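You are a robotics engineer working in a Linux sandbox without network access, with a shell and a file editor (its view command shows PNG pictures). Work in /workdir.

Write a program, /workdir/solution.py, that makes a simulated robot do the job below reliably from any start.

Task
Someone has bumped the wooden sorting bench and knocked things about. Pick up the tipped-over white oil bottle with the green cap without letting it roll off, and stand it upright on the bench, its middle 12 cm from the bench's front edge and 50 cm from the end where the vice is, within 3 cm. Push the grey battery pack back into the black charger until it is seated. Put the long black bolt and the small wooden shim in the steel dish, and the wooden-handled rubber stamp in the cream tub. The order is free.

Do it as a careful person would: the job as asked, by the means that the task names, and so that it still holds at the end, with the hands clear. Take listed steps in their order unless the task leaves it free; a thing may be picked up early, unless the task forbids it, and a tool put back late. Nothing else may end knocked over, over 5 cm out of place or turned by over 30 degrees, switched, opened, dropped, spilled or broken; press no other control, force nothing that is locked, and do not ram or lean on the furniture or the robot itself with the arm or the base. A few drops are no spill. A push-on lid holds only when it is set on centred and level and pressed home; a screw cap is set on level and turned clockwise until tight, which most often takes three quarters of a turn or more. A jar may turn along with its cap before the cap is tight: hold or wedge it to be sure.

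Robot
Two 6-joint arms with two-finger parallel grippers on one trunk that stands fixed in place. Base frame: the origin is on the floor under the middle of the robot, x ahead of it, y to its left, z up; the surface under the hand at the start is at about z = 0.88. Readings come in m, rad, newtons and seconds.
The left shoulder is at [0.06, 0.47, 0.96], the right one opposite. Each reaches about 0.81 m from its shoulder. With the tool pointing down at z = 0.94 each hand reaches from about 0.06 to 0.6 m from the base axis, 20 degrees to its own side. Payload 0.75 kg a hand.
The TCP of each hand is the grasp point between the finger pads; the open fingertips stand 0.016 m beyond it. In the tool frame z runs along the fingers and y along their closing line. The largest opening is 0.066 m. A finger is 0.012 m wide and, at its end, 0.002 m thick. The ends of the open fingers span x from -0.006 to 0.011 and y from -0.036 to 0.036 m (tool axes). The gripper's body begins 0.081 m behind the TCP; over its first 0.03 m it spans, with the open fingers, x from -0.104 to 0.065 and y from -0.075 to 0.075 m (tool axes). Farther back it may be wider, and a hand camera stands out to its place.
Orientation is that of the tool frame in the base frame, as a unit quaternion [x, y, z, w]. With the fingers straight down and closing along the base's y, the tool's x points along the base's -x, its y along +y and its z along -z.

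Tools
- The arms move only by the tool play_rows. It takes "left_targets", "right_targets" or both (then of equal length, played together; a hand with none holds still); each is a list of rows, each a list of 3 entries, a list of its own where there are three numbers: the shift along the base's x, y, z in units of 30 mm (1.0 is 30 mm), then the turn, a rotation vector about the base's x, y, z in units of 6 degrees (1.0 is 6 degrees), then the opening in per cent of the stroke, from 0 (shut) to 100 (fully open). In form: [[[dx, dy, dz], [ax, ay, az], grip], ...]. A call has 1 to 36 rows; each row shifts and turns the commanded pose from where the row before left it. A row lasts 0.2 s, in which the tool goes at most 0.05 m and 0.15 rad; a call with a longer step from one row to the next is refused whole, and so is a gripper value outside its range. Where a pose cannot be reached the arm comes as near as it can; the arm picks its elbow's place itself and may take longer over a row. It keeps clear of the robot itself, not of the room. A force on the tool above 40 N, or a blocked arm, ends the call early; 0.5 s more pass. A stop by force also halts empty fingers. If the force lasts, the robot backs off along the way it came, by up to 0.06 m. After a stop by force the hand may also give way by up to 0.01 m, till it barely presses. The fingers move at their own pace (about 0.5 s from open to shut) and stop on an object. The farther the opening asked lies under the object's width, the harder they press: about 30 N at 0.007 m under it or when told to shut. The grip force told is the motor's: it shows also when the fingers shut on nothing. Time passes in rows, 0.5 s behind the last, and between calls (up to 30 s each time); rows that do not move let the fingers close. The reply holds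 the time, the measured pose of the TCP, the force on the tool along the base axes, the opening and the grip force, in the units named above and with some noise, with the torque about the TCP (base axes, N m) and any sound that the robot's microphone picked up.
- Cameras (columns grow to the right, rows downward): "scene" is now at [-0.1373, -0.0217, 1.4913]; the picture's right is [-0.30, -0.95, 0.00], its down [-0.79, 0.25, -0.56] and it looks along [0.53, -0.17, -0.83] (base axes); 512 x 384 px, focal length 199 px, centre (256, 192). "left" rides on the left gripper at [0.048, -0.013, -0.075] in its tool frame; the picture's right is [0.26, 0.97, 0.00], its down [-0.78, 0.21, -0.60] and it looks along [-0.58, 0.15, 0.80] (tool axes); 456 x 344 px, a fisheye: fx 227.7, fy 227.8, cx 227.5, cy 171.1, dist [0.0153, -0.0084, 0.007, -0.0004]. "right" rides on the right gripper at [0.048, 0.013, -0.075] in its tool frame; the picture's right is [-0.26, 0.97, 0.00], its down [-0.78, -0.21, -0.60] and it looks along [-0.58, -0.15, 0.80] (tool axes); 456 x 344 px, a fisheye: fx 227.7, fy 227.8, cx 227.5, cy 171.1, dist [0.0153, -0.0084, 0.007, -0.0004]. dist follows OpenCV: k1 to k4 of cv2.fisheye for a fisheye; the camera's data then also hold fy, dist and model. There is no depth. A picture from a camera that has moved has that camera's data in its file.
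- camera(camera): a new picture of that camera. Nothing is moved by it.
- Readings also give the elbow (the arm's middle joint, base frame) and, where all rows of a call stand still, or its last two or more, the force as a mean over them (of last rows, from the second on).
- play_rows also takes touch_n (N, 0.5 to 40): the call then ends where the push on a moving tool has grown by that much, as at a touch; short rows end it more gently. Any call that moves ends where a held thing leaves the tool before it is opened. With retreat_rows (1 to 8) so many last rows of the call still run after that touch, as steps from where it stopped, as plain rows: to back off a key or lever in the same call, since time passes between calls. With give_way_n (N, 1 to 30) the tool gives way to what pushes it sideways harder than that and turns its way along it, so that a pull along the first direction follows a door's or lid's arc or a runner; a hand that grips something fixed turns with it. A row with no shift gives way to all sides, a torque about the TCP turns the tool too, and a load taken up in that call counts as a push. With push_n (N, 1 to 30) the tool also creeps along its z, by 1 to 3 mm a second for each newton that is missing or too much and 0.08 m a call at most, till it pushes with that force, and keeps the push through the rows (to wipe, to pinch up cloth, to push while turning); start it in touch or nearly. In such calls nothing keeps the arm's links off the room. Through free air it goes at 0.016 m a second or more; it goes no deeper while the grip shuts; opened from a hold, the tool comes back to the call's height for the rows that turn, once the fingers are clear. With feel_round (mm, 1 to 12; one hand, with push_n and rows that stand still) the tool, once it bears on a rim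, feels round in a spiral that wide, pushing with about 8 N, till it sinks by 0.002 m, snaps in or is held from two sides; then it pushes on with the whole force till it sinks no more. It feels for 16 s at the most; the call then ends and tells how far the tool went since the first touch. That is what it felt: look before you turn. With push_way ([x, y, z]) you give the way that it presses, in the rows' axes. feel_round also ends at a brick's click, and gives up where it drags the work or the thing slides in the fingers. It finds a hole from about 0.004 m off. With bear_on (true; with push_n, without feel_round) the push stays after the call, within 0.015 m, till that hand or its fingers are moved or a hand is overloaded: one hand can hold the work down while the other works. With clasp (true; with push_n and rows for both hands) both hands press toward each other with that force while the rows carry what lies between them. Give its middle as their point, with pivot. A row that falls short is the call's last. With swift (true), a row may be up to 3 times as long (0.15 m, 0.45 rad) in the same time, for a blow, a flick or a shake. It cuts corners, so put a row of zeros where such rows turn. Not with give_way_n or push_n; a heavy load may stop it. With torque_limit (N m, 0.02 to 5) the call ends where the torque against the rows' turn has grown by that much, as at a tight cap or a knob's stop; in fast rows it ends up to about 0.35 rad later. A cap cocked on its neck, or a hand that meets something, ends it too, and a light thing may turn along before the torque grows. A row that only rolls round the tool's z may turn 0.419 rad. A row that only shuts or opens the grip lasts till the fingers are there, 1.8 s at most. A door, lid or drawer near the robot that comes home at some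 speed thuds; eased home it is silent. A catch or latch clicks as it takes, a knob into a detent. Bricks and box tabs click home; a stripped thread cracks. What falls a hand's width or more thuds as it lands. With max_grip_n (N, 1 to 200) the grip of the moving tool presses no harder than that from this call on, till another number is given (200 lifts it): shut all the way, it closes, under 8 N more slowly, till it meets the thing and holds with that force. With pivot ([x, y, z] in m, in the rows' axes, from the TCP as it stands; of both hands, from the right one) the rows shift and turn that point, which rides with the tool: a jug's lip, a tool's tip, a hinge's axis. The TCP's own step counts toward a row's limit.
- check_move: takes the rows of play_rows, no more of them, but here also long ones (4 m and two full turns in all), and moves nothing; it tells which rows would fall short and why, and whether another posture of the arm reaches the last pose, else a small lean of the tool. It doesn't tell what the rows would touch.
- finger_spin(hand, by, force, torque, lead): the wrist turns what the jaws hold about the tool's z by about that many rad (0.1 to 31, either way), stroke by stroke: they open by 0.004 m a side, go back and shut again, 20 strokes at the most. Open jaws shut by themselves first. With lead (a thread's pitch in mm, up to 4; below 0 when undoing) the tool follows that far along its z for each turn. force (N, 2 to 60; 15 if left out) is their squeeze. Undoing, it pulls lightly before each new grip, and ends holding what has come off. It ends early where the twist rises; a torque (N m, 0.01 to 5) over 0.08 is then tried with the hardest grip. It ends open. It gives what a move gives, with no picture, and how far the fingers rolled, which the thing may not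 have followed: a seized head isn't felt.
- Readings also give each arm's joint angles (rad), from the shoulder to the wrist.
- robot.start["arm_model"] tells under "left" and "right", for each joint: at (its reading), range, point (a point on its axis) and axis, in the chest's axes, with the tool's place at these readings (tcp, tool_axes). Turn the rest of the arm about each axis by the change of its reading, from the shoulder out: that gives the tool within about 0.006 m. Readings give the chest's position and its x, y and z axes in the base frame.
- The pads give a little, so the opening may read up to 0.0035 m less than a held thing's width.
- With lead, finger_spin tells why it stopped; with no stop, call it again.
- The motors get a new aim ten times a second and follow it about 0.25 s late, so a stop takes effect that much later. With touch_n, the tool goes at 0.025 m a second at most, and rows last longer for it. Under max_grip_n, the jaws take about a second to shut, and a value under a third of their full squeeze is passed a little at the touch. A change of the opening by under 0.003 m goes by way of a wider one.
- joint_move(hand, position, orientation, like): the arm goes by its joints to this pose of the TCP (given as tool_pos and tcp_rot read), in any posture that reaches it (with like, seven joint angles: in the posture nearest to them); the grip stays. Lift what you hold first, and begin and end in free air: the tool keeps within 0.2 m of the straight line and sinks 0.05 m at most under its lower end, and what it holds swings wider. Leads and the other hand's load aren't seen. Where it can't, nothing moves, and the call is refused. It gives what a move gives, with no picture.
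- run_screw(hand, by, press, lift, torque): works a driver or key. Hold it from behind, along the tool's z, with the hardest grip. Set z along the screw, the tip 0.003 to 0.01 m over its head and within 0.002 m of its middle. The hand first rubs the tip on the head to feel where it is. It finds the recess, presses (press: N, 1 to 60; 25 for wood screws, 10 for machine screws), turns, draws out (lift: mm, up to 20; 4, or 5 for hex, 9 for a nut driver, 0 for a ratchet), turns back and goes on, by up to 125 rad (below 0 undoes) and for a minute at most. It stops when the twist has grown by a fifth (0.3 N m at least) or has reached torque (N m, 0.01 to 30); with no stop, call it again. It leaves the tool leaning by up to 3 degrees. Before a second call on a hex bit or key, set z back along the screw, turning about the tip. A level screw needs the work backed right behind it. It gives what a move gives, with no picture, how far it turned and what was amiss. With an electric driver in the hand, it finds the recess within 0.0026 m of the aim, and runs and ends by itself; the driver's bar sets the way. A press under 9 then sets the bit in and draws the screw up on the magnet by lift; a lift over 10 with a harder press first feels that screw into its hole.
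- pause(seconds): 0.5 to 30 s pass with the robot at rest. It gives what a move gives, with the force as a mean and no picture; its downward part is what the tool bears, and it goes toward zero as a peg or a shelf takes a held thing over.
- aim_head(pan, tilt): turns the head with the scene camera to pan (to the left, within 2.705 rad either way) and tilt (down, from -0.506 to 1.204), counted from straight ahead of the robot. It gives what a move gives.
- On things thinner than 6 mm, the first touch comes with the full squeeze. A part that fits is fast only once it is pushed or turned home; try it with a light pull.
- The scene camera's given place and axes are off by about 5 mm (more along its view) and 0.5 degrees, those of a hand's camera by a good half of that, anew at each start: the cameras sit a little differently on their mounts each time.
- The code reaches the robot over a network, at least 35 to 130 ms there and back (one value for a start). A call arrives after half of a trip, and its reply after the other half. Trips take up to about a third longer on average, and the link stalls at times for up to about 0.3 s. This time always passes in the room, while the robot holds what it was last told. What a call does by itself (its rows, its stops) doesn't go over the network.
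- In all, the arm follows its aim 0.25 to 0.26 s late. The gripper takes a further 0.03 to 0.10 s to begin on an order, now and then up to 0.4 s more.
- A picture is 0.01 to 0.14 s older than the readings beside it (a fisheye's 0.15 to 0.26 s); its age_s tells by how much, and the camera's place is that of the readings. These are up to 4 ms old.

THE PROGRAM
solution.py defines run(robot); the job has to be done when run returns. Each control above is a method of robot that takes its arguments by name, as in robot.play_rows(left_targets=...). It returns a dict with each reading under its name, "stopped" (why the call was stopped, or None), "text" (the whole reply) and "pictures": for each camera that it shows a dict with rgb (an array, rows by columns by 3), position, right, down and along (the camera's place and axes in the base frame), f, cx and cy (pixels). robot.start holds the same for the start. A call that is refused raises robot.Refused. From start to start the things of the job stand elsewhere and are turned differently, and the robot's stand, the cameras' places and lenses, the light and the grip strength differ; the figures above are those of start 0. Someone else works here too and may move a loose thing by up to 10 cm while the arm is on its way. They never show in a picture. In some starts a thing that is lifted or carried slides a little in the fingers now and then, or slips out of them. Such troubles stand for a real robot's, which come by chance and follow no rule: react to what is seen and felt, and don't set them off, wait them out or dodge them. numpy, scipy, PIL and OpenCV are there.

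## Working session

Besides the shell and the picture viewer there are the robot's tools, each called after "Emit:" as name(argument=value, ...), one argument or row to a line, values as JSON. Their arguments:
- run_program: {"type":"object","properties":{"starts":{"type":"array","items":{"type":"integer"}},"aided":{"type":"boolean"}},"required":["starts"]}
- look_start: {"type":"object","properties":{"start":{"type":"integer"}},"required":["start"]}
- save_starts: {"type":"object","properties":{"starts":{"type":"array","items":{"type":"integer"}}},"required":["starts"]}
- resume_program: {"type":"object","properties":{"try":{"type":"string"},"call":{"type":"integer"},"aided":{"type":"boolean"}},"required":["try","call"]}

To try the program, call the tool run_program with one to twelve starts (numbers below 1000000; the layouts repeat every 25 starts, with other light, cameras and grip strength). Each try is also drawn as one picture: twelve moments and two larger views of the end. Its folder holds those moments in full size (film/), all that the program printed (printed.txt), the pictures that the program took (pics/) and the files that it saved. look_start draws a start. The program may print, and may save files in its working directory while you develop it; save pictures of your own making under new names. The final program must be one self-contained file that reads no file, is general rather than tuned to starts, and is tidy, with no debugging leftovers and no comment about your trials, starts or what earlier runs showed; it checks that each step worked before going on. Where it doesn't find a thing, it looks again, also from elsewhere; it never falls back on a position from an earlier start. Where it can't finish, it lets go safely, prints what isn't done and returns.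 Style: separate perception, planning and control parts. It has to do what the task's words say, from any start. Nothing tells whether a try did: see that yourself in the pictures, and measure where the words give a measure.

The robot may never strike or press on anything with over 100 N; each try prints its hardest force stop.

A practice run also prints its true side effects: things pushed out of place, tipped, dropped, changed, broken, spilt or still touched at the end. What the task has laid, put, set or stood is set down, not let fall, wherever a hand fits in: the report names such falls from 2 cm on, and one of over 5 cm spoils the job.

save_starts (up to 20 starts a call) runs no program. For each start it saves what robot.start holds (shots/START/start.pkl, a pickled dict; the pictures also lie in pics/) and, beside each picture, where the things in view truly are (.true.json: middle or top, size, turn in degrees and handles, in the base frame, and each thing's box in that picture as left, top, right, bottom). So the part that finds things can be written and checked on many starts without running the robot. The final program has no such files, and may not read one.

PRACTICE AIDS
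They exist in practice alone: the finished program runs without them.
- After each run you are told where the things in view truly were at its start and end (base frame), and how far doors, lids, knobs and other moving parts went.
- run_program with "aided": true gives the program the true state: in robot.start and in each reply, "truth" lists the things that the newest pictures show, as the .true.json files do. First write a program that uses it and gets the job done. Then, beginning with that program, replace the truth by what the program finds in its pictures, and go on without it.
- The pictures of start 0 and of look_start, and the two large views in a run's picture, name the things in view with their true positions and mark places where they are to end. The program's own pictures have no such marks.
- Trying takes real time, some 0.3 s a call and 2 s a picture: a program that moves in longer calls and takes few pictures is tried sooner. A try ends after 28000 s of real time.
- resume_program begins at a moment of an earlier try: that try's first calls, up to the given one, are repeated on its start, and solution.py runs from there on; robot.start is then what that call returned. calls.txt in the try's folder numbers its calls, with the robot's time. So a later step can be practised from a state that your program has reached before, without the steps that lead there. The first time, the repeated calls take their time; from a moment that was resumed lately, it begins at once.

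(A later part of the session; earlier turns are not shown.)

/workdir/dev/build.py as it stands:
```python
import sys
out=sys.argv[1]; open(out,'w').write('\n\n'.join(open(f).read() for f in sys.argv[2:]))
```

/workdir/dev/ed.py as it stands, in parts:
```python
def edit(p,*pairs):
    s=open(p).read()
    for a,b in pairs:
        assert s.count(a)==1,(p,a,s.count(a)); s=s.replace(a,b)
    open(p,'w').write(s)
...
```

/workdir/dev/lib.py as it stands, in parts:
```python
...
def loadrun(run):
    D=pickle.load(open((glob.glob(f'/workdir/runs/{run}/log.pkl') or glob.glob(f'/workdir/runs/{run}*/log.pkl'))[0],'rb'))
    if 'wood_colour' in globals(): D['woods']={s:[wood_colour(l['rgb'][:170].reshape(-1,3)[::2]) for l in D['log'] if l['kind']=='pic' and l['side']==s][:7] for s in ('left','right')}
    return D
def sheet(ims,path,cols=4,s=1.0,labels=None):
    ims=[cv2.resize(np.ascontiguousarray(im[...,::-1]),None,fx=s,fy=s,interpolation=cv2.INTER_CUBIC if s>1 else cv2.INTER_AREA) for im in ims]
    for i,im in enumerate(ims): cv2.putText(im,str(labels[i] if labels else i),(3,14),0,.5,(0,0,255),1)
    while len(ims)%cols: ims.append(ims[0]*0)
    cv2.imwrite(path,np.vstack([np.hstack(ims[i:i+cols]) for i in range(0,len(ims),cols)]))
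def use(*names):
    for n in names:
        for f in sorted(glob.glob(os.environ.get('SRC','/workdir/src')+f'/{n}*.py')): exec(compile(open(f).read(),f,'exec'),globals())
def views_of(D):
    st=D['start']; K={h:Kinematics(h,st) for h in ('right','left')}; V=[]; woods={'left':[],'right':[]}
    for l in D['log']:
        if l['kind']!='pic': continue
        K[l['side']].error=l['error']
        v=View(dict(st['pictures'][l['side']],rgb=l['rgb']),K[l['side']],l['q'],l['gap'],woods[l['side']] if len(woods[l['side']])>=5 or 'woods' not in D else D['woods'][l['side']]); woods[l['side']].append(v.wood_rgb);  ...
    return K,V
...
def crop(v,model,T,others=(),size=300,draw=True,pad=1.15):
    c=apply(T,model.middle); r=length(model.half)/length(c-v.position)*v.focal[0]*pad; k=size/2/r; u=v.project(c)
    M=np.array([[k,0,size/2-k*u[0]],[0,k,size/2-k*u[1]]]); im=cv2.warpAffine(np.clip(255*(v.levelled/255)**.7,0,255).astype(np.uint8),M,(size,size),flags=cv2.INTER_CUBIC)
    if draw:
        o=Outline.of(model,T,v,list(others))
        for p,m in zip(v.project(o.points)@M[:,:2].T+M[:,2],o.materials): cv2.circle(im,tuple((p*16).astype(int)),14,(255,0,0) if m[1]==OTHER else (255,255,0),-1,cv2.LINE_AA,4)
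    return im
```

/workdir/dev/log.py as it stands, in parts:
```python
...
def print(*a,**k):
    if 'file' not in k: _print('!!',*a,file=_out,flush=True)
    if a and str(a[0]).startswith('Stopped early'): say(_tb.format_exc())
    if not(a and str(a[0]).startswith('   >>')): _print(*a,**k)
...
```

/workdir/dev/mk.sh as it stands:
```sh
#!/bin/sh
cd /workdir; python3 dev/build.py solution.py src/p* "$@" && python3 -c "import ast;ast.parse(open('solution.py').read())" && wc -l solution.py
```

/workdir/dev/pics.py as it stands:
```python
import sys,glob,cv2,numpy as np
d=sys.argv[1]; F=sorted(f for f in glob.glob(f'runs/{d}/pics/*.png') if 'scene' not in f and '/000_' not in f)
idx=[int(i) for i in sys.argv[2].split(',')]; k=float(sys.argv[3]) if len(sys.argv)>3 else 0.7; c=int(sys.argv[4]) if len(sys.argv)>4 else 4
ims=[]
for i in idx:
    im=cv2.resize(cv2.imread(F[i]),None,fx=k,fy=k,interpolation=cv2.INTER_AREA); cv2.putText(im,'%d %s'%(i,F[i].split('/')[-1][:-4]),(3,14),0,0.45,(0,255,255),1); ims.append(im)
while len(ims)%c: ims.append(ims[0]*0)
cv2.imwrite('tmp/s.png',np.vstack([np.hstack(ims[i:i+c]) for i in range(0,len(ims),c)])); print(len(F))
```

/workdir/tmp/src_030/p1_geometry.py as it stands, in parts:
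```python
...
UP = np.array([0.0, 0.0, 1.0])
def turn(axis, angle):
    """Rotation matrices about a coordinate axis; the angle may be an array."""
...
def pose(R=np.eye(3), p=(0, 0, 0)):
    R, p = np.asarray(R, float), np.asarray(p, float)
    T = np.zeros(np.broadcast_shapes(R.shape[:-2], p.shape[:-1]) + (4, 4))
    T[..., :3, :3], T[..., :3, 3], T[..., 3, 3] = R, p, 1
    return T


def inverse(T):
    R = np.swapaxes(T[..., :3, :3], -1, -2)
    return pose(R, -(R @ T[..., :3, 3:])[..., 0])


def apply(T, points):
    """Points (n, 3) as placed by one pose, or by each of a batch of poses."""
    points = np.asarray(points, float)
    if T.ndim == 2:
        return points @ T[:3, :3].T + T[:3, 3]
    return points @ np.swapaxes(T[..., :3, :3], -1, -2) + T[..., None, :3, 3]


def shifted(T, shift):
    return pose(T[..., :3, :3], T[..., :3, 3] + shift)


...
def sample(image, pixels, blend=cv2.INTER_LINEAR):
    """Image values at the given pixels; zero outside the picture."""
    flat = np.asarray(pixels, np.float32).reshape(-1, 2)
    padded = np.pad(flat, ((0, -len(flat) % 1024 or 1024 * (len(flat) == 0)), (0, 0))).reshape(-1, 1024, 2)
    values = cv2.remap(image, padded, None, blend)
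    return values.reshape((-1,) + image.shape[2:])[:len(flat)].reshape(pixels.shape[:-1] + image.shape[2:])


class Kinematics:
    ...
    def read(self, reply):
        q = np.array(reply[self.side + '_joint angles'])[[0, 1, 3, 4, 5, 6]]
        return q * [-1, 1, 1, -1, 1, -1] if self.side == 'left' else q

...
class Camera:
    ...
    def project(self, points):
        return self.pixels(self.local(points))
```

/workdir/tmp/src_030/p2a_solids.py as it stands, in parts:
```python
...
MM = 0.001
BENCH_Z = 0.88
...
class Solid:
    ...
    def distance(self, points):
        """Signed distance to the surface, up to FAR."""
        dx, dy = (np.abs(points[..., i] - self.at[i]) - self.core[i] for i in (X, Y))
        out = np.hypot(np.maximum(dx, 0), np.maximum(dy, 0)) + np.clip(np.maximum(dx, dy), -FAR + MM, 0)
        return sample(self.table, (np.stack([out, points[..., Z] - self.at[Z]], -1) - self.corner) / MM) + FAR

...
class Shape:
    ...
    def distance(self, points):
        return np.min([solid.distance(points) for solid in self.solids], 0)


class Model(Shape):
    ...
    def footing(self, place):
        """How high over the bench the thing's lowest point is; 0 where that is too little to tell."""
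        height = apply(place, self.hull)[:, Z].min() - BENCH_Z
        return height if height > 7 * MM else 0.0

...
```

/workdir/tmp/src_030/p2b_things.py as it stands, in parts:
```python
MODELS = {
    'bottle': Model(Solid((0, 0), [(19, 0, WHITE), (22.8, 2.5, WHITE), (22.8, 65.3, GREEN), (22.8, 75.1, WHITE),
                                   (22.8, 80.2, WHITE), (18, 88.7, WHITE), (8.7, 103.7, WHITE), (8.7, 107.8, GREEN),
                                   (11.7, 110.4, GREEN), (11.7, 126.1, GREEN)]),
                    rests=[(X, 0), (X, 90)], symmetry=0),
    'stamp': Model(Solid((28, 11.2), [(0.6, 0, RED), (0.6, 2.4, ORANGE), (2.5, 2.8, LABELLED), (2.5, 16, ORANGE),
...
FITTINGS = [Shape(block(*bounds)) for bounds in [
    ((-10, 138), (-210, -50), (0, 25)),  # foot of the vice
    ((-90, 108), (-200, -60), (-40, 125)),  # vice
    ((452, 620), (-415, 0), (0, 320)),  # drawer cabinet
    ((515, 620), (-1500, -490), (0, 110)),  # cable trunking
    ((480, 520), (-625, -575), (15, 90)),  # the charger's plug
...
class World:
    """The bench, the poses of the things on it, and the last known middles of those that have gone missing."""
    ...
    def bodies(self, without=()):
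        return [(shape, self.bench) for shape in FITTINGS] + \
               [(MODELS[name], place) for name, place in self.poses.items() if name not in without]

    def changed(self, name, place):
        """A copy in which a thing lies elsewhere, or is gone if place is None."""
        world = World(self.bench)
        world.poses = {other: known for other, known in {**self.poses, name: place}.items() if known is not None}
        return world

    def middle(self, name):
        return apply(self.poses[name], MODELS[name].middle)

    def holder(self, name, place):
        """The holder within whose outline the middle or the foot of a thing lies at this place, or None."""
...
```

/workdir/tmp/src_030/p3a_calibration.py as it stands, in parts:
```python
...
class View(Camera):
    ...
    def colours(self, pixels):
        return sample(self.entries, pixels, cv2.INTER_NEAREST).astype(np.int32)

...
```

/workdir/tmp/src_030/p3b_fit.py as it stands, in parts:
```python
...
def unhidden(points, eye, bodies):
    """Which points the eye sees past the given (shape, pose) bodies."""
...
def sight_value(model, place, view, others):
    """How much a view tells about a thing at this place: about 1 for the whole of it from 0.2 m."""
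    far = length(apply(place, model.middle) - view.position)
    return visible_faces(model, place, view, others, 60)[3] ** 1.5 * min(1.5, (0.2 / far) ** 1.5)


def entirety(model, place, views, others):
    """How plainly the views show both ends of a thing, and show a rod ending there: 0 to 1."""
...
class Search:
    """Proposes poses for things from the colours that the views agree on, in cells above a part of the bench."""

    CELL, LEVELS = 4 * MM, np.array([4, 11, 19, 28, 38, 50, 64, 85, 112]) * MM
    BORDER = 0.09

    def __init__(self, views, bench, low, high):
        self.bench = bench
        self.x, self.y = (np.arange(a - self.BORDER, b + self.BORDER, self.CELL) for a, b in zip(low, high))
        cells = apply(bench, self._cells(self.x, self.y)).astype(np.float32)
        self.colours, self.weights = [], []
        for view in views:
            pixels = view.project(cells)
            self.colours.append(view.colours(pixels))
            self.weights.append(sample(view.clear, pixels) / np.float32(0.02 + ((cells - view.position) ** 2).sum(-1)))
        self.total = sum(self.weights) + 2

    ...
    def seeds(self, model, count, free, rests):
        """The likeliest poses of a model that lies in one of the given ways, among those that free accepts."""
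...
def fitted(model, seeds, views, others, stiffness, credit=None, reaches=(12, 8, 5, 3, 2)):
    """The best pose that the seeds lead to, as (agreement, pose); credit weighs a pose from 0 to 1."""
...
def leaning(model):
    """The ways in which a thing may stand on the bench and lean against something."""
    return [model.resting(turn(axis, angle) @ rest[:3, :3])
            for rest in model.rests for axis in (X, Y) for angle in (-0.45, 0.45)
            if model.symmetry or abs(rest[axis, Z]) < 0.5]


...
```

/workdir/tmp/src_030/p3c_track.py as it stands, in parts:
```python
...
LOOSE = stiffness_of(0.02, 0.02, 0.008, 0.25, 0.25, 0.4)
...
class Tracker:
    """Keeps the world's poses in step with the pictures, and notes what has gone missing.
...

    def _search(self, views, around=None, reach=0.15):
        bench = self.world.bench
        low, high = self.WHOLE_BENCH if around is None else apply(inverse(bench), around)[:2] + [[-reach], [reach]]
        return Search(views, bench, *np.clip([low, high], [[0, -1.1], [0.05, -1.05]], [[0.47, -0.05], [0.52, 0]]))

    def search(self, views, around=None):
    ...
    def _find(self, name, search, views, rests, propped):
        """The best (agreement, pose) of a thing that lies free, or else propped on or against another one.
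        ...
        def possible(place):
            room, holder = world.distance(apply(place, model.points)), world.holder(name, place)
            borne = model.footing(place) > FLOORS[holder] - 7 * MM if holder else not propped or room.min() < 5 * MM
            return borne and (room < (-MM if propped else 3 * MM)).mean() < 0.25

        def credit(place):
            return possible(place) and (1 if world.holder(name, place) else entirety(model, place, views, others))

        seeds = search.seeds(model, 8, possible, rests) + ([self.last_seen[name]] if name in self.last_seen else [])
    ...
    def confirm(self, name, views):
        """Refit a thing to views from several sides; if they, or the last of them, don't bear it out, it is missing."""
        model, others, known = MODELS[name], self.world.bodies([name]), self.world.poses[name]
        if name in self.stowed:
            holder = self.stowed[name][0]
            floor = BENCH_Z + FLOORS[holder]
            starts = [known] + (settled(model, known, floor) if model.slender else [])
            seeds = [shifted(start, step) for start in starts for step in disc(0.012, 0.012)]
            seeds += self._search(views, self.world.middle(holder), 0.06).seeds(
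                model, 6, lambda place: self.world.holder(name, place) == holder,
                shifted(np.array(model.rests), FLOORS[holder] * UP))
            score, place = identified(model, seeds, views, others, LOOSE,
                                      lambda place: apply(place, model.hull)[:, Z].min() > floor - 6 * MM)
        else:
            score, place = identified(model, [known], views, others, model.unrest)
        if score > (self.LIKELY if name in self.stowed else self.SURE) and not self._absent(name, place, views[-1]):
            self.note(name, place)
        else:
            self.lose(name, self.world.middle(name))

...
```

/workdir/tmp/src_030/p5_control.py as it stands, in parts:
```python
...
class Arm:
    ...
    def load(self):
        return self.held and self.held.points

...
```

View /workdir/tmp/s.png

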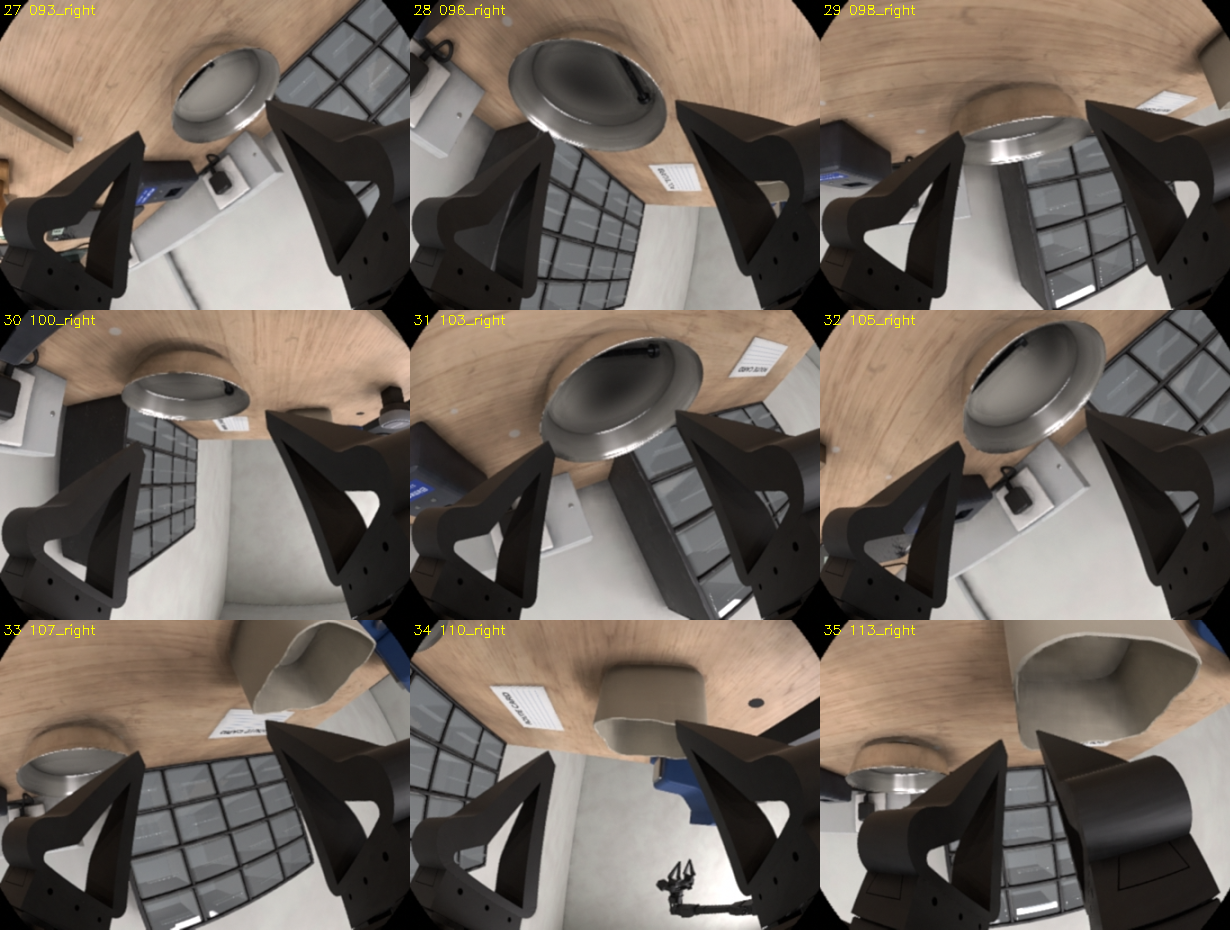

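```bash
cd /workdir; cat dev/lib.py; sed -n 1,40p dev/t_fp.py
```

```text
import sys,pickle,time,glob,os
os.chdir('/workdir')
import numpy as np, cv2
np.set_printoptions(precision=2,suppress=True,linewidth=220)
def loadrun(run):
    D=pickle.load(open((glob.glob(f'/workdir/runs/{run}/log.pkl') or glob.glob(f'/workdir/runs/{run}*/log.pkl'))[0],'rb'))
    if 'wood_colour' in globals(): D['woods']={s:[wood_colour(l['rgb'][:170].reshape(-1,3)[::2]) for l in D['log'] if l['kind']=='pic' and l['side']==s][:7] for s in ('left','right')}
    return D
def sheet(ims,path,cols=4,s=1.0,labels=None):
    ims=[cv2.resize(np.ascontiguousarray(im[...,::-1]),None,fx=s,fy=s,interpolation=cv2.INTER_CUBIC if s>1 else cv2.INTER_AREA) for im in ims]
    for i,im in enumerate(ims): cv2.putText(im,str(labels[i] if labels else i),(3,14),0,.5,(0,0,255),1)
    while len(ims)%cols: ims.append(ims[0]*0)
    cv2.imwrite(path,np.vstack([np.hstack(ims[i:i+cols]) for i in range(0,len(ims),cols)]))
def use(*names):
    for n in names:
        for f in sorted(glob.glob(os.environ.get('SRC','/workdir/src')+f'/{n}*.py')): exec(compile(open(f).read(),f,'exec'),globals())
def views_of(D):
    st=D['start']; K={h:Kinematics(h,st) for h in ('right','left')}; V=[]; woods={'left':[],'right':[]}
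    for l in D['log']:
        if l['kind']!='pic': continue
        K[l['side']].error=l['error']
        v=View(dict(st['pictures'][l['side']],rgb=l['rgb']),K[l['side']],l['q'],l['gap'],woods[l['side']] if len(woods[l['side']])>=5 or 'woods' not in D else D['woods'][l['side']]); woods[l['side']].append(v.wood_rgb); v.pose=l['pose']; v.log=l; V.append(v)
    return K,V
def wire(im,v,T,s,col=(0,255,0),k=1):
    lo,hi=s.middle-s.half,s.middle+s.half; C=np.c_[tuple(grid(*zip(lo,hi)))]
    for a in range(8):
        for b in range(a):
            if bin(a^b).count('1')==1:
                P=apply(T,np.linspace(C[a],C[b],30)); P=P[v.local(P)[:,2]>0.02]
                if len(P)>1: cv2.polylines(im,[((v.project(P)+.5)*k).astype(np.int32)],False,col,1,cv2.LINE_AA)

def crop(v,model,T,others=(),size=300,draw=True,pad=1.15):
    c=apply(T,model.middle); r=length(model.half)/length(c-v.position)*v.focal[0]*pad; k=size/2/r; u=v.project(c)
    M=np.array([[k,0,size/2-k*u[0]],[0,k,size/2-k*u[1]]]); im=cv2.warpAffine(np.clip(255*(v.levelled/255)**.7,0,255).astype(np.uint8),M,(size,size),flags=cv2.INTER_CUBIC)
    if draw:
        o=Outline.of(model,T,v,list(others))
        for p,m in zip(v.project(o.points)@M[:,:2].T+M[:,2],o.materials): cv2.circle(im,tuple((p*16).astype(int)),14,(255,0,0) if m[1]==OTHER else (255,255,0),-1,cv2.LINE_AA,4)
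    return im
# false positives: search with the true thing masked
exec(open('/workdir/dev/lib.py').read()); use('p0','p1','p2','p3','p4')
names=sys.argv[1].split(','); ims=[]; labels=[]
for run in sys.argv[2:]:
    D=loadrun(run); D['log']=[l for l in D['log'] if l['kind']=='pic'][:21]; K,V=views_of(D); poses=V[20].log['poses']; V=V[:20]; s=run
    for n in names:
        if n not in poses: continue
        w=World(D['bench']); w.poses={k:p for k,p in poses.items() if k!=n}; MODELS['twin']=m=MODELS[n]; w.poses['twin']=poses[n]
        T=Tracker(w); S=T._search(V); res=[T._find(n,S,V,m.rests,False)]
        res+=[T._find(n,S,V,r,True) for r in [shifted(np.array(m.rests),h*UP) for h in T.SHELVES]+[leaning(m)]]
        res=[r if r[1] is not None and length(apply(r[1],m.middle)-apply(poses[n],m.middle))>0.03 else (0,None) for r in res]; sc,P=max(res,key=lambda r:r[0]); o=w.bodies(['twin']); s+='  %s true %.2f ent %.2f false %s'%(n,agreement(m,poses[n],best_views(m,poses[n],V,o,7),o),entirety(m,poses[n],V,o),np.array([r[0] for r in res]))
        if sc>0.36: ims.append(crop(best_views(m,P,V,w.bodies(),1)[0],m,P,w.bodies(),size=200,pad=2)); labels.append('%s %.2f'%(n,sc))
    print(s,flush=True)
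if ims: sheet(ims,'tmp/s_%s.png'%names[0],cols=6,labels=labels)
```

```bash
cd /workdir; cat > dev/t_320.py <<'EOF'
exec(open('/workdir/dev/lib.py').read()); use('p0','p1','p2','p3','p4')
D=loadrun('030_start320'); D['log']=[l for l in D['log'] if l['kind']=='pic'][:36]; K,V=views_of(D)
w=World(D['bench']); w.poses=dict(V[30].log['poses']); T=Tracker(w); m=MODELS['bolt']
print(D['TT'].keys()); t=[x for l in D['log'][28:33] for x in l['truth'] if 'bolt' in x['name']]; print(t[-1])
views=V[27:31]; around=np.array([.637,-.084,.88]); S=T._search(views,around)
T.last_seen['bolt']=V[25].log['poses']['bolt']
others=w.bodies()
def show(tag,r):
    sc,P=r
    print(tag,'%.2f'%sc,None if P is None else (apply(P,m.middle).round(3),P[:3,2].round(2)))
show('free',T._find('bolt',S,views,m.rests,False))
for h in T.SHELVES: show(h,T._find('bolt',S,views,shifted(np.array(m.rests),h*UP),True))
show('lean',T._find('bolt',S,views,leaning(m),True))
c=np.array(t[-1]['middle'] if 'middle' in t[-1] else t[-1]['pos'])
for yaw in np.arange(0,6.28,0.3):
    P=pose(turn(Z,yaw),[c[0],c[1],BENCH_Z+0.014])@m.rests[0]
    sc,Q=fitted(m,[P],views,others,LOOSE)
    if sc>0.3: print('yaw %.1f %.2f'%(yaw,sc),apply(Q,m.middle).round(3),Q[:3,2].round(2),'room',(w.distance(apply(Q,m.points))<-MM).mean(),w.holder('bolt',Q),m.footing(Q))
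for s in S.seeds(m,8,lambda p:True,shifted(np.array(m.rests),0.017*UP)): print(apply(s,m.middle).round(3),s[:3,2].round(2))
EOF
python3 dev/t_320.py
```

```text
dict_keys(['battery charger', 'roller bolt', 'steel parts dish', 'wooden shim', 'silicone oil bottle', 'side bench top', 'rubber stamp', 'empty plastic tub', 'ink pad', 'motor test switch', 'route card', 'vice jaw', 'second left small parts cabinet drawer', 'second second small parts cabinet drawer', 'top left small parts cabinet drawer', 'top second small parts cabinet drawer', 'vice screw bar', 'third left small parts cabinet drawer', 'spare battery pack', 'left side bench drawer', 'second third small parts cabinet drawer', 'lid', 'parts scale tare button', 'parts scale', 'motor test stand cord', 'right side bench drawer', 'motor test stand plug', 'battery charger plug', 'battery charger cord', 'second right small parts cabinet drawer', 'third right small parts cabinet drawer', 'bottom right small parts cabinet drawer', 'top right small parts cabinet drawer', 'third third small parts cabinet drawer', 'bottom third small parts cabinet drawer', 'third second small parts cabinet drawer', 'bottom second small parts cabinet drawer', 'bottom left small parts cabinet drawer', 'top third small parts cabinet drawer', 'motor flywheel'])
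{'name': 'roller bolt', 'centre': [0.628, -0.109, 0.899], 'size': [0.013, 0.013, 0.06], 'yaw': -147.0, 'tilt': 86, 'foot_top_z': [0.89, 0.907]}
free 0.57 (array([0.52, 0.06, 0.89]), array([ 0.4 , -0.92,  0.03]))
0.0 0.30 (array([0.53, 0.05, 0.88]), array([ 0.66,  0.74, -0.1 ]))
0.017 0.12 (array([0.52, 0.01, 0.9 ]), array([ 0.37,  0.9 , -0.21]))
0.047 0.17 (array([ 0.77, -0.23,  0.93]), array([-0.15,  0.98,  0.12]))
lean 0.51 (array([0.52, 0.02, 0.9 ]), array([-0.24, -0.93,  0.3 ]))Traceback (most recent call last):
  File "/workdir/dev/t_320.py", line 14, in <module>
    c=np.array(t[-1]['middle'] if 'middle' in t[-1] else t[-1]['pos'])
                                                         ~~~~~^^^^^^^
KeyError: 'pos'
```

```bash
cd /workdir; sed -i "s/^c=np.array.*/c=np.array(t[-1]['centre'])/" dev/t_320.py; cat >> dev/t_320.py <<'EOF'
ims=[]
for r in (T._find('bolt',S,views,m.rests,False),T._find('bolt',S,views,leaning(m),True)):
    P=r[1]; print(w.holder('bolt',P),[round(sight_value(m,P,v,others),2) for v in views],entirety(m,P,views,others))
    ims+=[crop(v,m,P,others,size=250,pad=2) for v in views]
P=pose(turn(Z,0),[0,0,0])
best=fitted(m,[pose(turn(Z,yaw),[c[0],c[1],BENCH_Z+0.014])@m.rests[0] for yaw in np.arange(0,6.28,0.3)],views,others,LOOSE)
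print(best[0],[round(sight_value(m,best[1],v,others),2) for v in views]); ims+=[crop(v,m,best[1],others,size=250,pad=2) for v in views]
sheet(ims,'tmp/s.png',4)
EOF
python3 dev/t_320.py | tail -n +8
```

```text
yaw 0.0 0.52 [ 0.62 -0.11  0.9 ] [ 0.02 -1.   -0.06] room 0.0 dish 0.0135026516905975
yaw 0.3 0.53 [ 0.62 -0.11  0.9 ] [ 0.02 -1.   -0.06] room 0.0 dish 0.013479353312649267
yaw 0.6 0.53 [ 0.62 -0.11  0.9 ] [ 0.02 -1.   -0.06] room 0.0 dish 0.01332785109896728
yaw 0.9 0.46 [ 0.62 -0.12  0.9 ] [ 0.08 -0.98 -0.16] room 0.024691358024691357 dish 0.009987848327497995
yaw 1.2 0.40 [ 0.63 -0.12  0.89] [ 0.35 -0.89 -0.31] room 0.0 dish 0.0
yaw 2.7 0.35 [ 0.62 -0.09  0.9 ] [0.1  0.99 0.03] room 0.0 dish 0.012813486372987848
yaw 3.0 0.30 [ 0.62 -0.11  0.9 ] [-0.03  1.    0.08] room 0.012345679012345678 dish 0.00964725173116443
yaw 3.3 0.31 [ 0.62 -0.11  0.9 ] [-0.05  0.99  0.1 ] room 0.012345679012345678 dish 0.009074974057598051
yaw 3.6 0.31 [ 0.62 -0.11  0.9 ] [-0.05  0.99  0.11] room 0.012345679012345678 dish 0.008747590718836684
yaw 3.9 0.33 [ 0.62 -0.11  0.9 ] [-0.06  0.99  0.12] room 0.012345679012345678 dish 0.008389114122644648
yaw 5.7 0.52 [ 0.62 -0.11  0.9 ] [ 0.01 -1.   -0.05] room 0.0 dish 0.013459011671670074
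yaw 6.0 0.51 [ 0.62 -0.11  0.9 ] [ 0.02 -1.   -0.05] room 0.0 dish 0.013464126194994153
[ 0.48 -0.2   0.9 ] [ 0.86 -0.5  -0.06]
[ 0.49 -0.21  0.9 ] [-0.86  0.5  -0.06]
[0.51 0.   0.9 ] [ 0.86  0.5  -0.06]
[ 0.51 -0.01  0.9 ] [ 0.64  0.76 -0.06]
[0.53 0.02 0.9 ] [-0.64 -0.76 -0.06]
[ 0.48 -0.2   0.9 ] [-0.98  0.17 -0.06]
[0.53 0.02 0.9 ] [-0.86 -0.5  -0.06]
[ 0.48 -0.01  0.9 ] [-0.98  0.17 -0.06]
tub [np.float64(0.0), np.float64(0.0), np.float64(0.07), np.float64(0.0)] 0.0
tub [np.float64(0.0), np.float64(0.0), np.float64(0.26), np.float64(0.0)] 0.0
0.5273462131694293 [np.float64(0.39), np.float64(0.83), np.float64(0.38), np.float64(0.34)]
```

View /workdir/tmp/s.png

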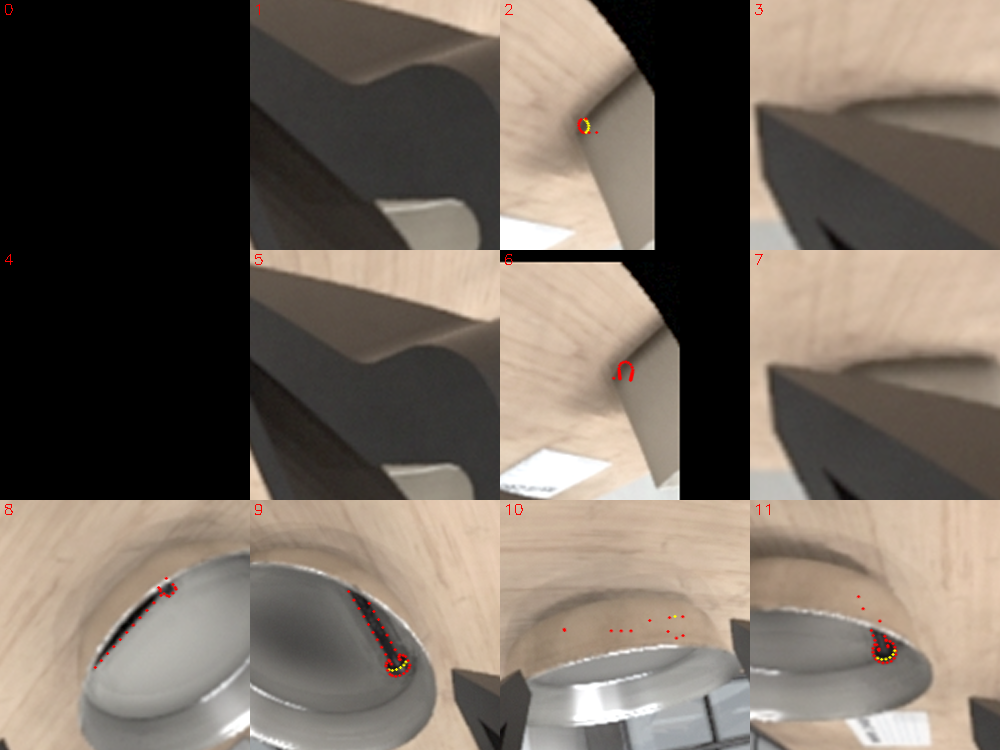

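```bash
cd /workdir; cat > tmp/e.py <<'EOF'
exec(open('dev/ed.py').read())
edit('src/p3b_fit.py',
('''    """Proposes poses for things from the colours that the views agree on, in cells above a part of the bench."""
''','''    """Proposes poses for things from the colours that the views agree on, in cells above a part of the bench.

    A view has no say about the cells in and beside known things that these hide from it.
    """
'''),
('''    def __init__(self, views, bench, low, high):
        self.bench = bench
''','''    def __init__(self, views, world, low, high):
        self.bench = bench = world.bench
'''),
('''        self.colours, self.weights = [], []
        for view in views:
            pixels = view.project(cells)
            self.colours.append(view.colours(pixels))
            self.weights.append(sample(view.clear, pixels) / np.float32(0.02 + ((cells - view.position) ** 2).sum(-1)))
''','''        things, beside = world.bodies()[len(FITTINGS):], np.zeros(cells.shape[:-1], bool)
        for model, place in things:
            beside |= (np.abs(apply(inverse(place), cells) - model.middle) < model.half + 0.02).all(-1)
        self.colours, self.weights = [], []
        for view in views:
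            pixels = view.project(cells)
            seen = sample(view.clear, pixels) > 0
            seen[seen & beside] = unhidden(cells[seen & beside], view.position, things)
            self.colours.append(view.colours(pixels))
            self.weights.append(seen / np.float32(0.02 + ((cells - view.position) ** 2).sum(-1)))
'''))
edit('src/p3c_track.py',
('''    def _search(self, views, around=None, reach=0.15):
        bench = self.world.bench
        low, high = self.WHOLE_BENCH if around is None else apply(inverse(bench), around)[:2] + [[-reach], [reach]]
        return Search(views, bench, *np.clip([low, high], [[0, -1.1], [0.05, -1.05]], [[0.47, -0.05], [0.52, 0]]))
''','''    def _search(self, views, around=None, reach=0.15, without=None):
        world = self.world.changed(without, None)
        low, high = self.WHOLE_BENCH
        if around is not None:
            low, high = apply(inverse(world.bench), around)[:2] + [[-reach], [reach]]
        return Search(views, world, *np.clip([low, high], [[0, -1.1], [0.05, -1.05]], [[0.47, -0.05], [0.52, 0]]))
'''),
('''            return possible(place) and (1 if world.holder(name, place) else entirety(model, place, views, others))
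''','''            if world.holder(name, place):
                return possible(place) and min(sum(sight_value(model, place, view, others) for view in views) / 0.6, 1)
            return possible(place) and entirety(model, place, views, others)
'''),
('''self._search(views, self.world.middle(holder), 0.06).seeds(''','''self._search(views, self.world.middle(holder), 0.06, name).seeds('''))
EOF
python3 tmp/e.py; sed -i 's/^views=V\[27:31\]; around=np.array(\[.637,-.084,.88\]); S=T._search(views,around)/views=V[27:31]; around=np.array([.637,-.084,.88]); t0=time.time(); S=T._search(views,around); print("time",time.time()-t0); t0=time.time(); T._search(V[:20]); print("time",time.time()-t0)/' dev/t_320.py; python3 dev/t_320.py | grep -v "^yaw\|dict_keys"
```

```text
{'name': 'roller bolt', 'centre': [0.628, -0.109, 0.899], 'size': [0.013, 0.013, 0.06], 'yaw': -147.0, 'tilt': 86, 'foot_top_z': [0.89, 0.907]}
time 0.6379075050354004
time 3.7114644050598145
free 0.03 (array([ 0.47, -0.05,  0.89]), array([-0.99,  0.14, -0.08]))
0.0 0.34 (array([0.5 , 0.02, 0.89]), array([0.89, 0.45, 0.05]))
0.017 0.52 (array([ 0.62, -0.11,  0.9 ]), array([ 0.02, -1.  , -0.05]))
0.047 0.17 (array([ 0.77, -0.23,  0.93]), array([-0.15,  0.98,  0.12]))
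lean 0.35 (array([0.52, 0.01, 0.9 ]), array([-0.16, -0.93,  0.34]))
[ 0.48 -0.2   0.9 ] [ 0.86 -0.5  -0.06]
[ 0.49 -0.21  0.9 ] [-0.86  0.5  -0.06]
[ 0.62 -0.1   0.9 ] [-0.   -1.   -0.06]
[ 0.62 -0.09  0.9 ] [ 0.    1.   -0.06]
[0.51 0.   0.9 ] [ 0.86  0.5  -0.06]
[ 0.51 -0.01  0.9 ] [ 0.64  0.76 -0.06]
[0.53 0.02 0.9 ] [-0.64 -0.76 -0.06]
[ 0.49 -0.21  0.9 ] [-0.64  0.77 -0.06]
None [np.float64(0.0), np.float64(0.74), np.float64(0.01), np.float64(0.51)] 1.0
tub [np.float64(0.0), np.float64(0.0), np.float64(0.72), np.float64(0.0)] 0.0
0.5273462131694293 [np.float64(0.39), np.float64(0.83), np.float64(0.38), np.float64(0.34)]
```

```bash
cd /workdir; (timeout 550 python3 dev/t_fp.py bolt,shim 030_start304 030_start308 030_start309 030_start315 > tmp/fp1.txt 2>&1 & timeout 550 python3 dev/t_fp.py bolt,shim 030_start319 030_start320 030_start330 030_start331 > tmp/fp2.txt 2>&1; wait); cat tmp/fp1.txt tmp/fp2.txt; grep -B14 -A6 "fingers shut to" runs/030_start330/trace.txt | cut -c1-200
```

```text
030_start304  bolt true 0.84 ent 1.00 false [0.22 0.28 0.27 0.26 0.26]  shim true 0.68 ent 1.00 false [0.2  0.   0.   0.18 0.  ]
030_start308  bolt true 0.84 ent 1.00 false [0.43 0.   0.01 0.07 0.29]  shim true 0.76 ent 1.00 false [0.17 0.   0.   0.16 0.  ]
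030_start309  bolt true 0.85 ent 1.00 false [0.05 0.   0.26 0.1  0.23]  shim true 0.79 ent 1.00 false [0.17 0.   0.   0.18 0.  ]
030_start315  bolt true 0.82 ent 1.00 false [0.23 0.   0.25 0.21 0.22]  shim true 0.77 ent 1.00 false [0.17 0.   0.   0.18 0.  ]
030_start319  bolt true 0.88 ent 1.00 false [0.15 0.   0.21 0.11 0.28]  shim true 0.74 ent 1.00 false [0.3  0.   0.   0.12 0.  ]
030_start320  bolt true 0.84 ent 0.99 false [0.18 0.   0.27 0.15 0.3 ]  shim true 0.65 ent 1.00 false [0.11 0.   0.   0.17 0.  ]
030_start330  bolt true 0.85 ent 0.99 false [0.2  0.   0.16 0.13 0.25]  shim true 0.79 ent 1.00 false [0.18 0.32 0.   0.2  0.  ]
030_start331  bolt true 0.83 ent 1.00 false [0.28 0.   0.27 0.14 0.25]  shim true 0.86 ent 1.00 false [0.34 0.   0.   0.23 0.  ]
   plan bolt left  cost 4.0 tilt 25 52 q2 1.05 0.79 open 27
[46 t=139] inspect dish left
   look #20 corr [-0.3 -1.3  0.   0.1 -2.  -3. ]
   look #21 corr [ 0.1 -1.   1.1 -1.4 -1.2 -0.4]
   confirm dish 0.6 mm score 0.55
[50 t=149] inspect bolt left
   look #22 corr [ 0.  -1.1  0.8 -0.6 -1.2 -2.2]
   look #23 corr [-1.  -0.7 -0.1 -2.1 -0.  -1.1]
   confirm bolt 0.3 mm score 0.88
[54 t=158] plan
   plan bolt left  cost 4.0 tilt 25 52 q2 1.05 0.79 open 27
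[54 t=158] grip left
   look #24 corr [-0.1 -0.9  1.8 -3.6  2.2 -2.8] bolt 0.2 (0.89)
   look #25 corr [-0.8 -0.9  0.9 -1.  -0.1 -3.5] bolt 0.1 (0.72)
!! Starting the step afresh: the fingers shut to 11 mm on the bolt.
[66 t=177] free_hands
[67 t=180] plan
   plan bolt left  cost 4.0 tilt 25 52 q2 1.05 0.79 open 27
[67 t=180] inspect dish left
   look #26 corr [ 0.2 -0.4  0.4 -0.9 -1.6 -1.7]
   look #27 corr [ 0.7 -0.2  0.3  0.6  0.8  2. ]
```

```bash
cd /workdir; python3 dev/pics.py 030_start330 24,25,28,30,31,32 0.9 3; sed -n 22,45p runs/030_start330/trace.txt | cut -c1-150; grep -h "fingers shut to" runs/0[12]*/trace.txt runs/03*/trace.txt | sort | uniq -c; grep -l "fingers shut to" runs/0[123]*/trace.txt
```

```text
115
[67 t=180] inspect dish left
   look #26 corr [ 0.2 -0.4  0.4 -0.9 -1.6 -1.7]
   look #27 corr [ 0.7 -0.2  0.3  0.6  0.8  2. ]
   confirm dish 0.6 mm score 0.57
[72 t=192] inspect bolt left
   look #28 corr [-0.3 -1.   1.9 -0.1 -0.6 -1.5]
   look #29 corr [-1.2 -0.2 -1.8  0.4  2.1 -1.4]
   confirm bolt 0.9 mm score 0.89
[76 t=200] plan
   plan bolt left RELAY cost 4.8 tilt 20 20 q2 1.05 0.85 open 27
[76 t=200] grip left
   look #30 corr [-0.1 -0.3  1.2 -1.9 -0.3 -3.6] bolt 0.3 (0.90)
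   look #31 corr [-0.6 -0.8  1.3 -1.8 -2.  -4.5] bolt 0.0 (0.82)
   held bolt score 0.76  gap 4.2
   look #32 corr [-0.1 -0.6  0.4 -2.8  0.1 -3.8]
[86 t=223] carry left
   held bolt score 0.70  gap 4.2
   look #33 corr [-1.1 -1.3 -0.3 -2.2  2.9  2. ]
   held bolt score 0.72  gap 4.2
   look #34 corr [-0.  0. -0.  0. -0. -0.]
[93 t=245] release left
[95 t=249] plan
   plan bolt right  cost 3.7 tilt 45 45 q2 1.21 0.80 open 27
[96 t=257] inspect dish right
      2 !! Starting the step afresh: the fingers shut to 0 mm on the bolt.
      4 !! Starting the step afresh: the fingers shut to 0 mm on the loaded charger.
      1 !! Starting the step afresh: the fingers shut to 11 mm on the bolt.
runs/016_start4/trace.txt
runs/019_start54/trace.txt
runs/021_start54/trace.txt
runs/023_start201/trace.txt
runs/023_start204/trace.txt
runs/030_start330/trace.txt
```

View /workdir/tmp/s.png

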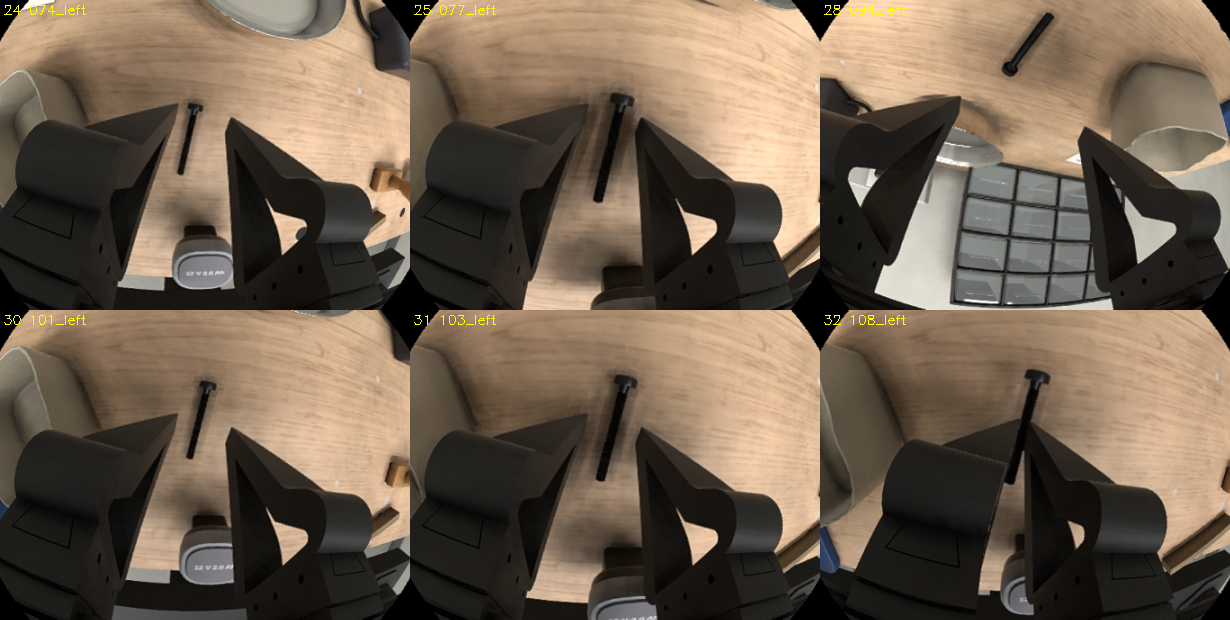

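```bash
cd /workdir; sed -n 60,75p runs/030_start330/calls.txt | cut -c1-250; python3 - <<'EOF'
import pickle,numpy as np
D=pickle.load(open('/workdir/runs/030_start330/log.pkl','rb'))
for l in D['log']:
    if 58<=l['call']<=70: print(l['call'],l['kind'],l.get('gap'),l.get('reply',{}).get('left_finger_gap'),l.get('reply',{}).get('left_finger_force'),l.get('reply',{}).get('t'))
EOF
```

```text
60 169.8 s play_rows
61 171.2 s play_rows
62 172.6 s play_rows
63 174.0 s play_rows
64 175.4 s play_rows
65 176.4 s play_rows
66 177.3 s play_rows
67 180.2 s play_rows
68 181.9 s play_rows
69 188.4 s play_rows
70 188.5 s camera
71 192.0 s play_rows
72 192.1 s camera
73 195.4 s play_rows
74 195.5 s camera
75 200.2 s play_rows
58 follow None 0.0269 0.0 168.1
59 pic 0.0269 None None None
60 follow None 0.0269 0.1 169.8
61 follow None 0.0269 0.2 171.2
62 follow None 0.0269 0.0 172.6
63 follow None 0.0269 0.1 174.0
64 follow None 0.0269 0.1 175.4
67 follow None 0.0279 0.2 180.2
69 follow None 0.0658 0.0 188.4
70 pic 0.0658 None None None
```

```bash
cd /workdir; dev/mk.sh dev/log.py; grep -c INJECT solution.py; awk 'length>120' src/*.py | wc -l
```

```text
2779 solution.py
0
0
```

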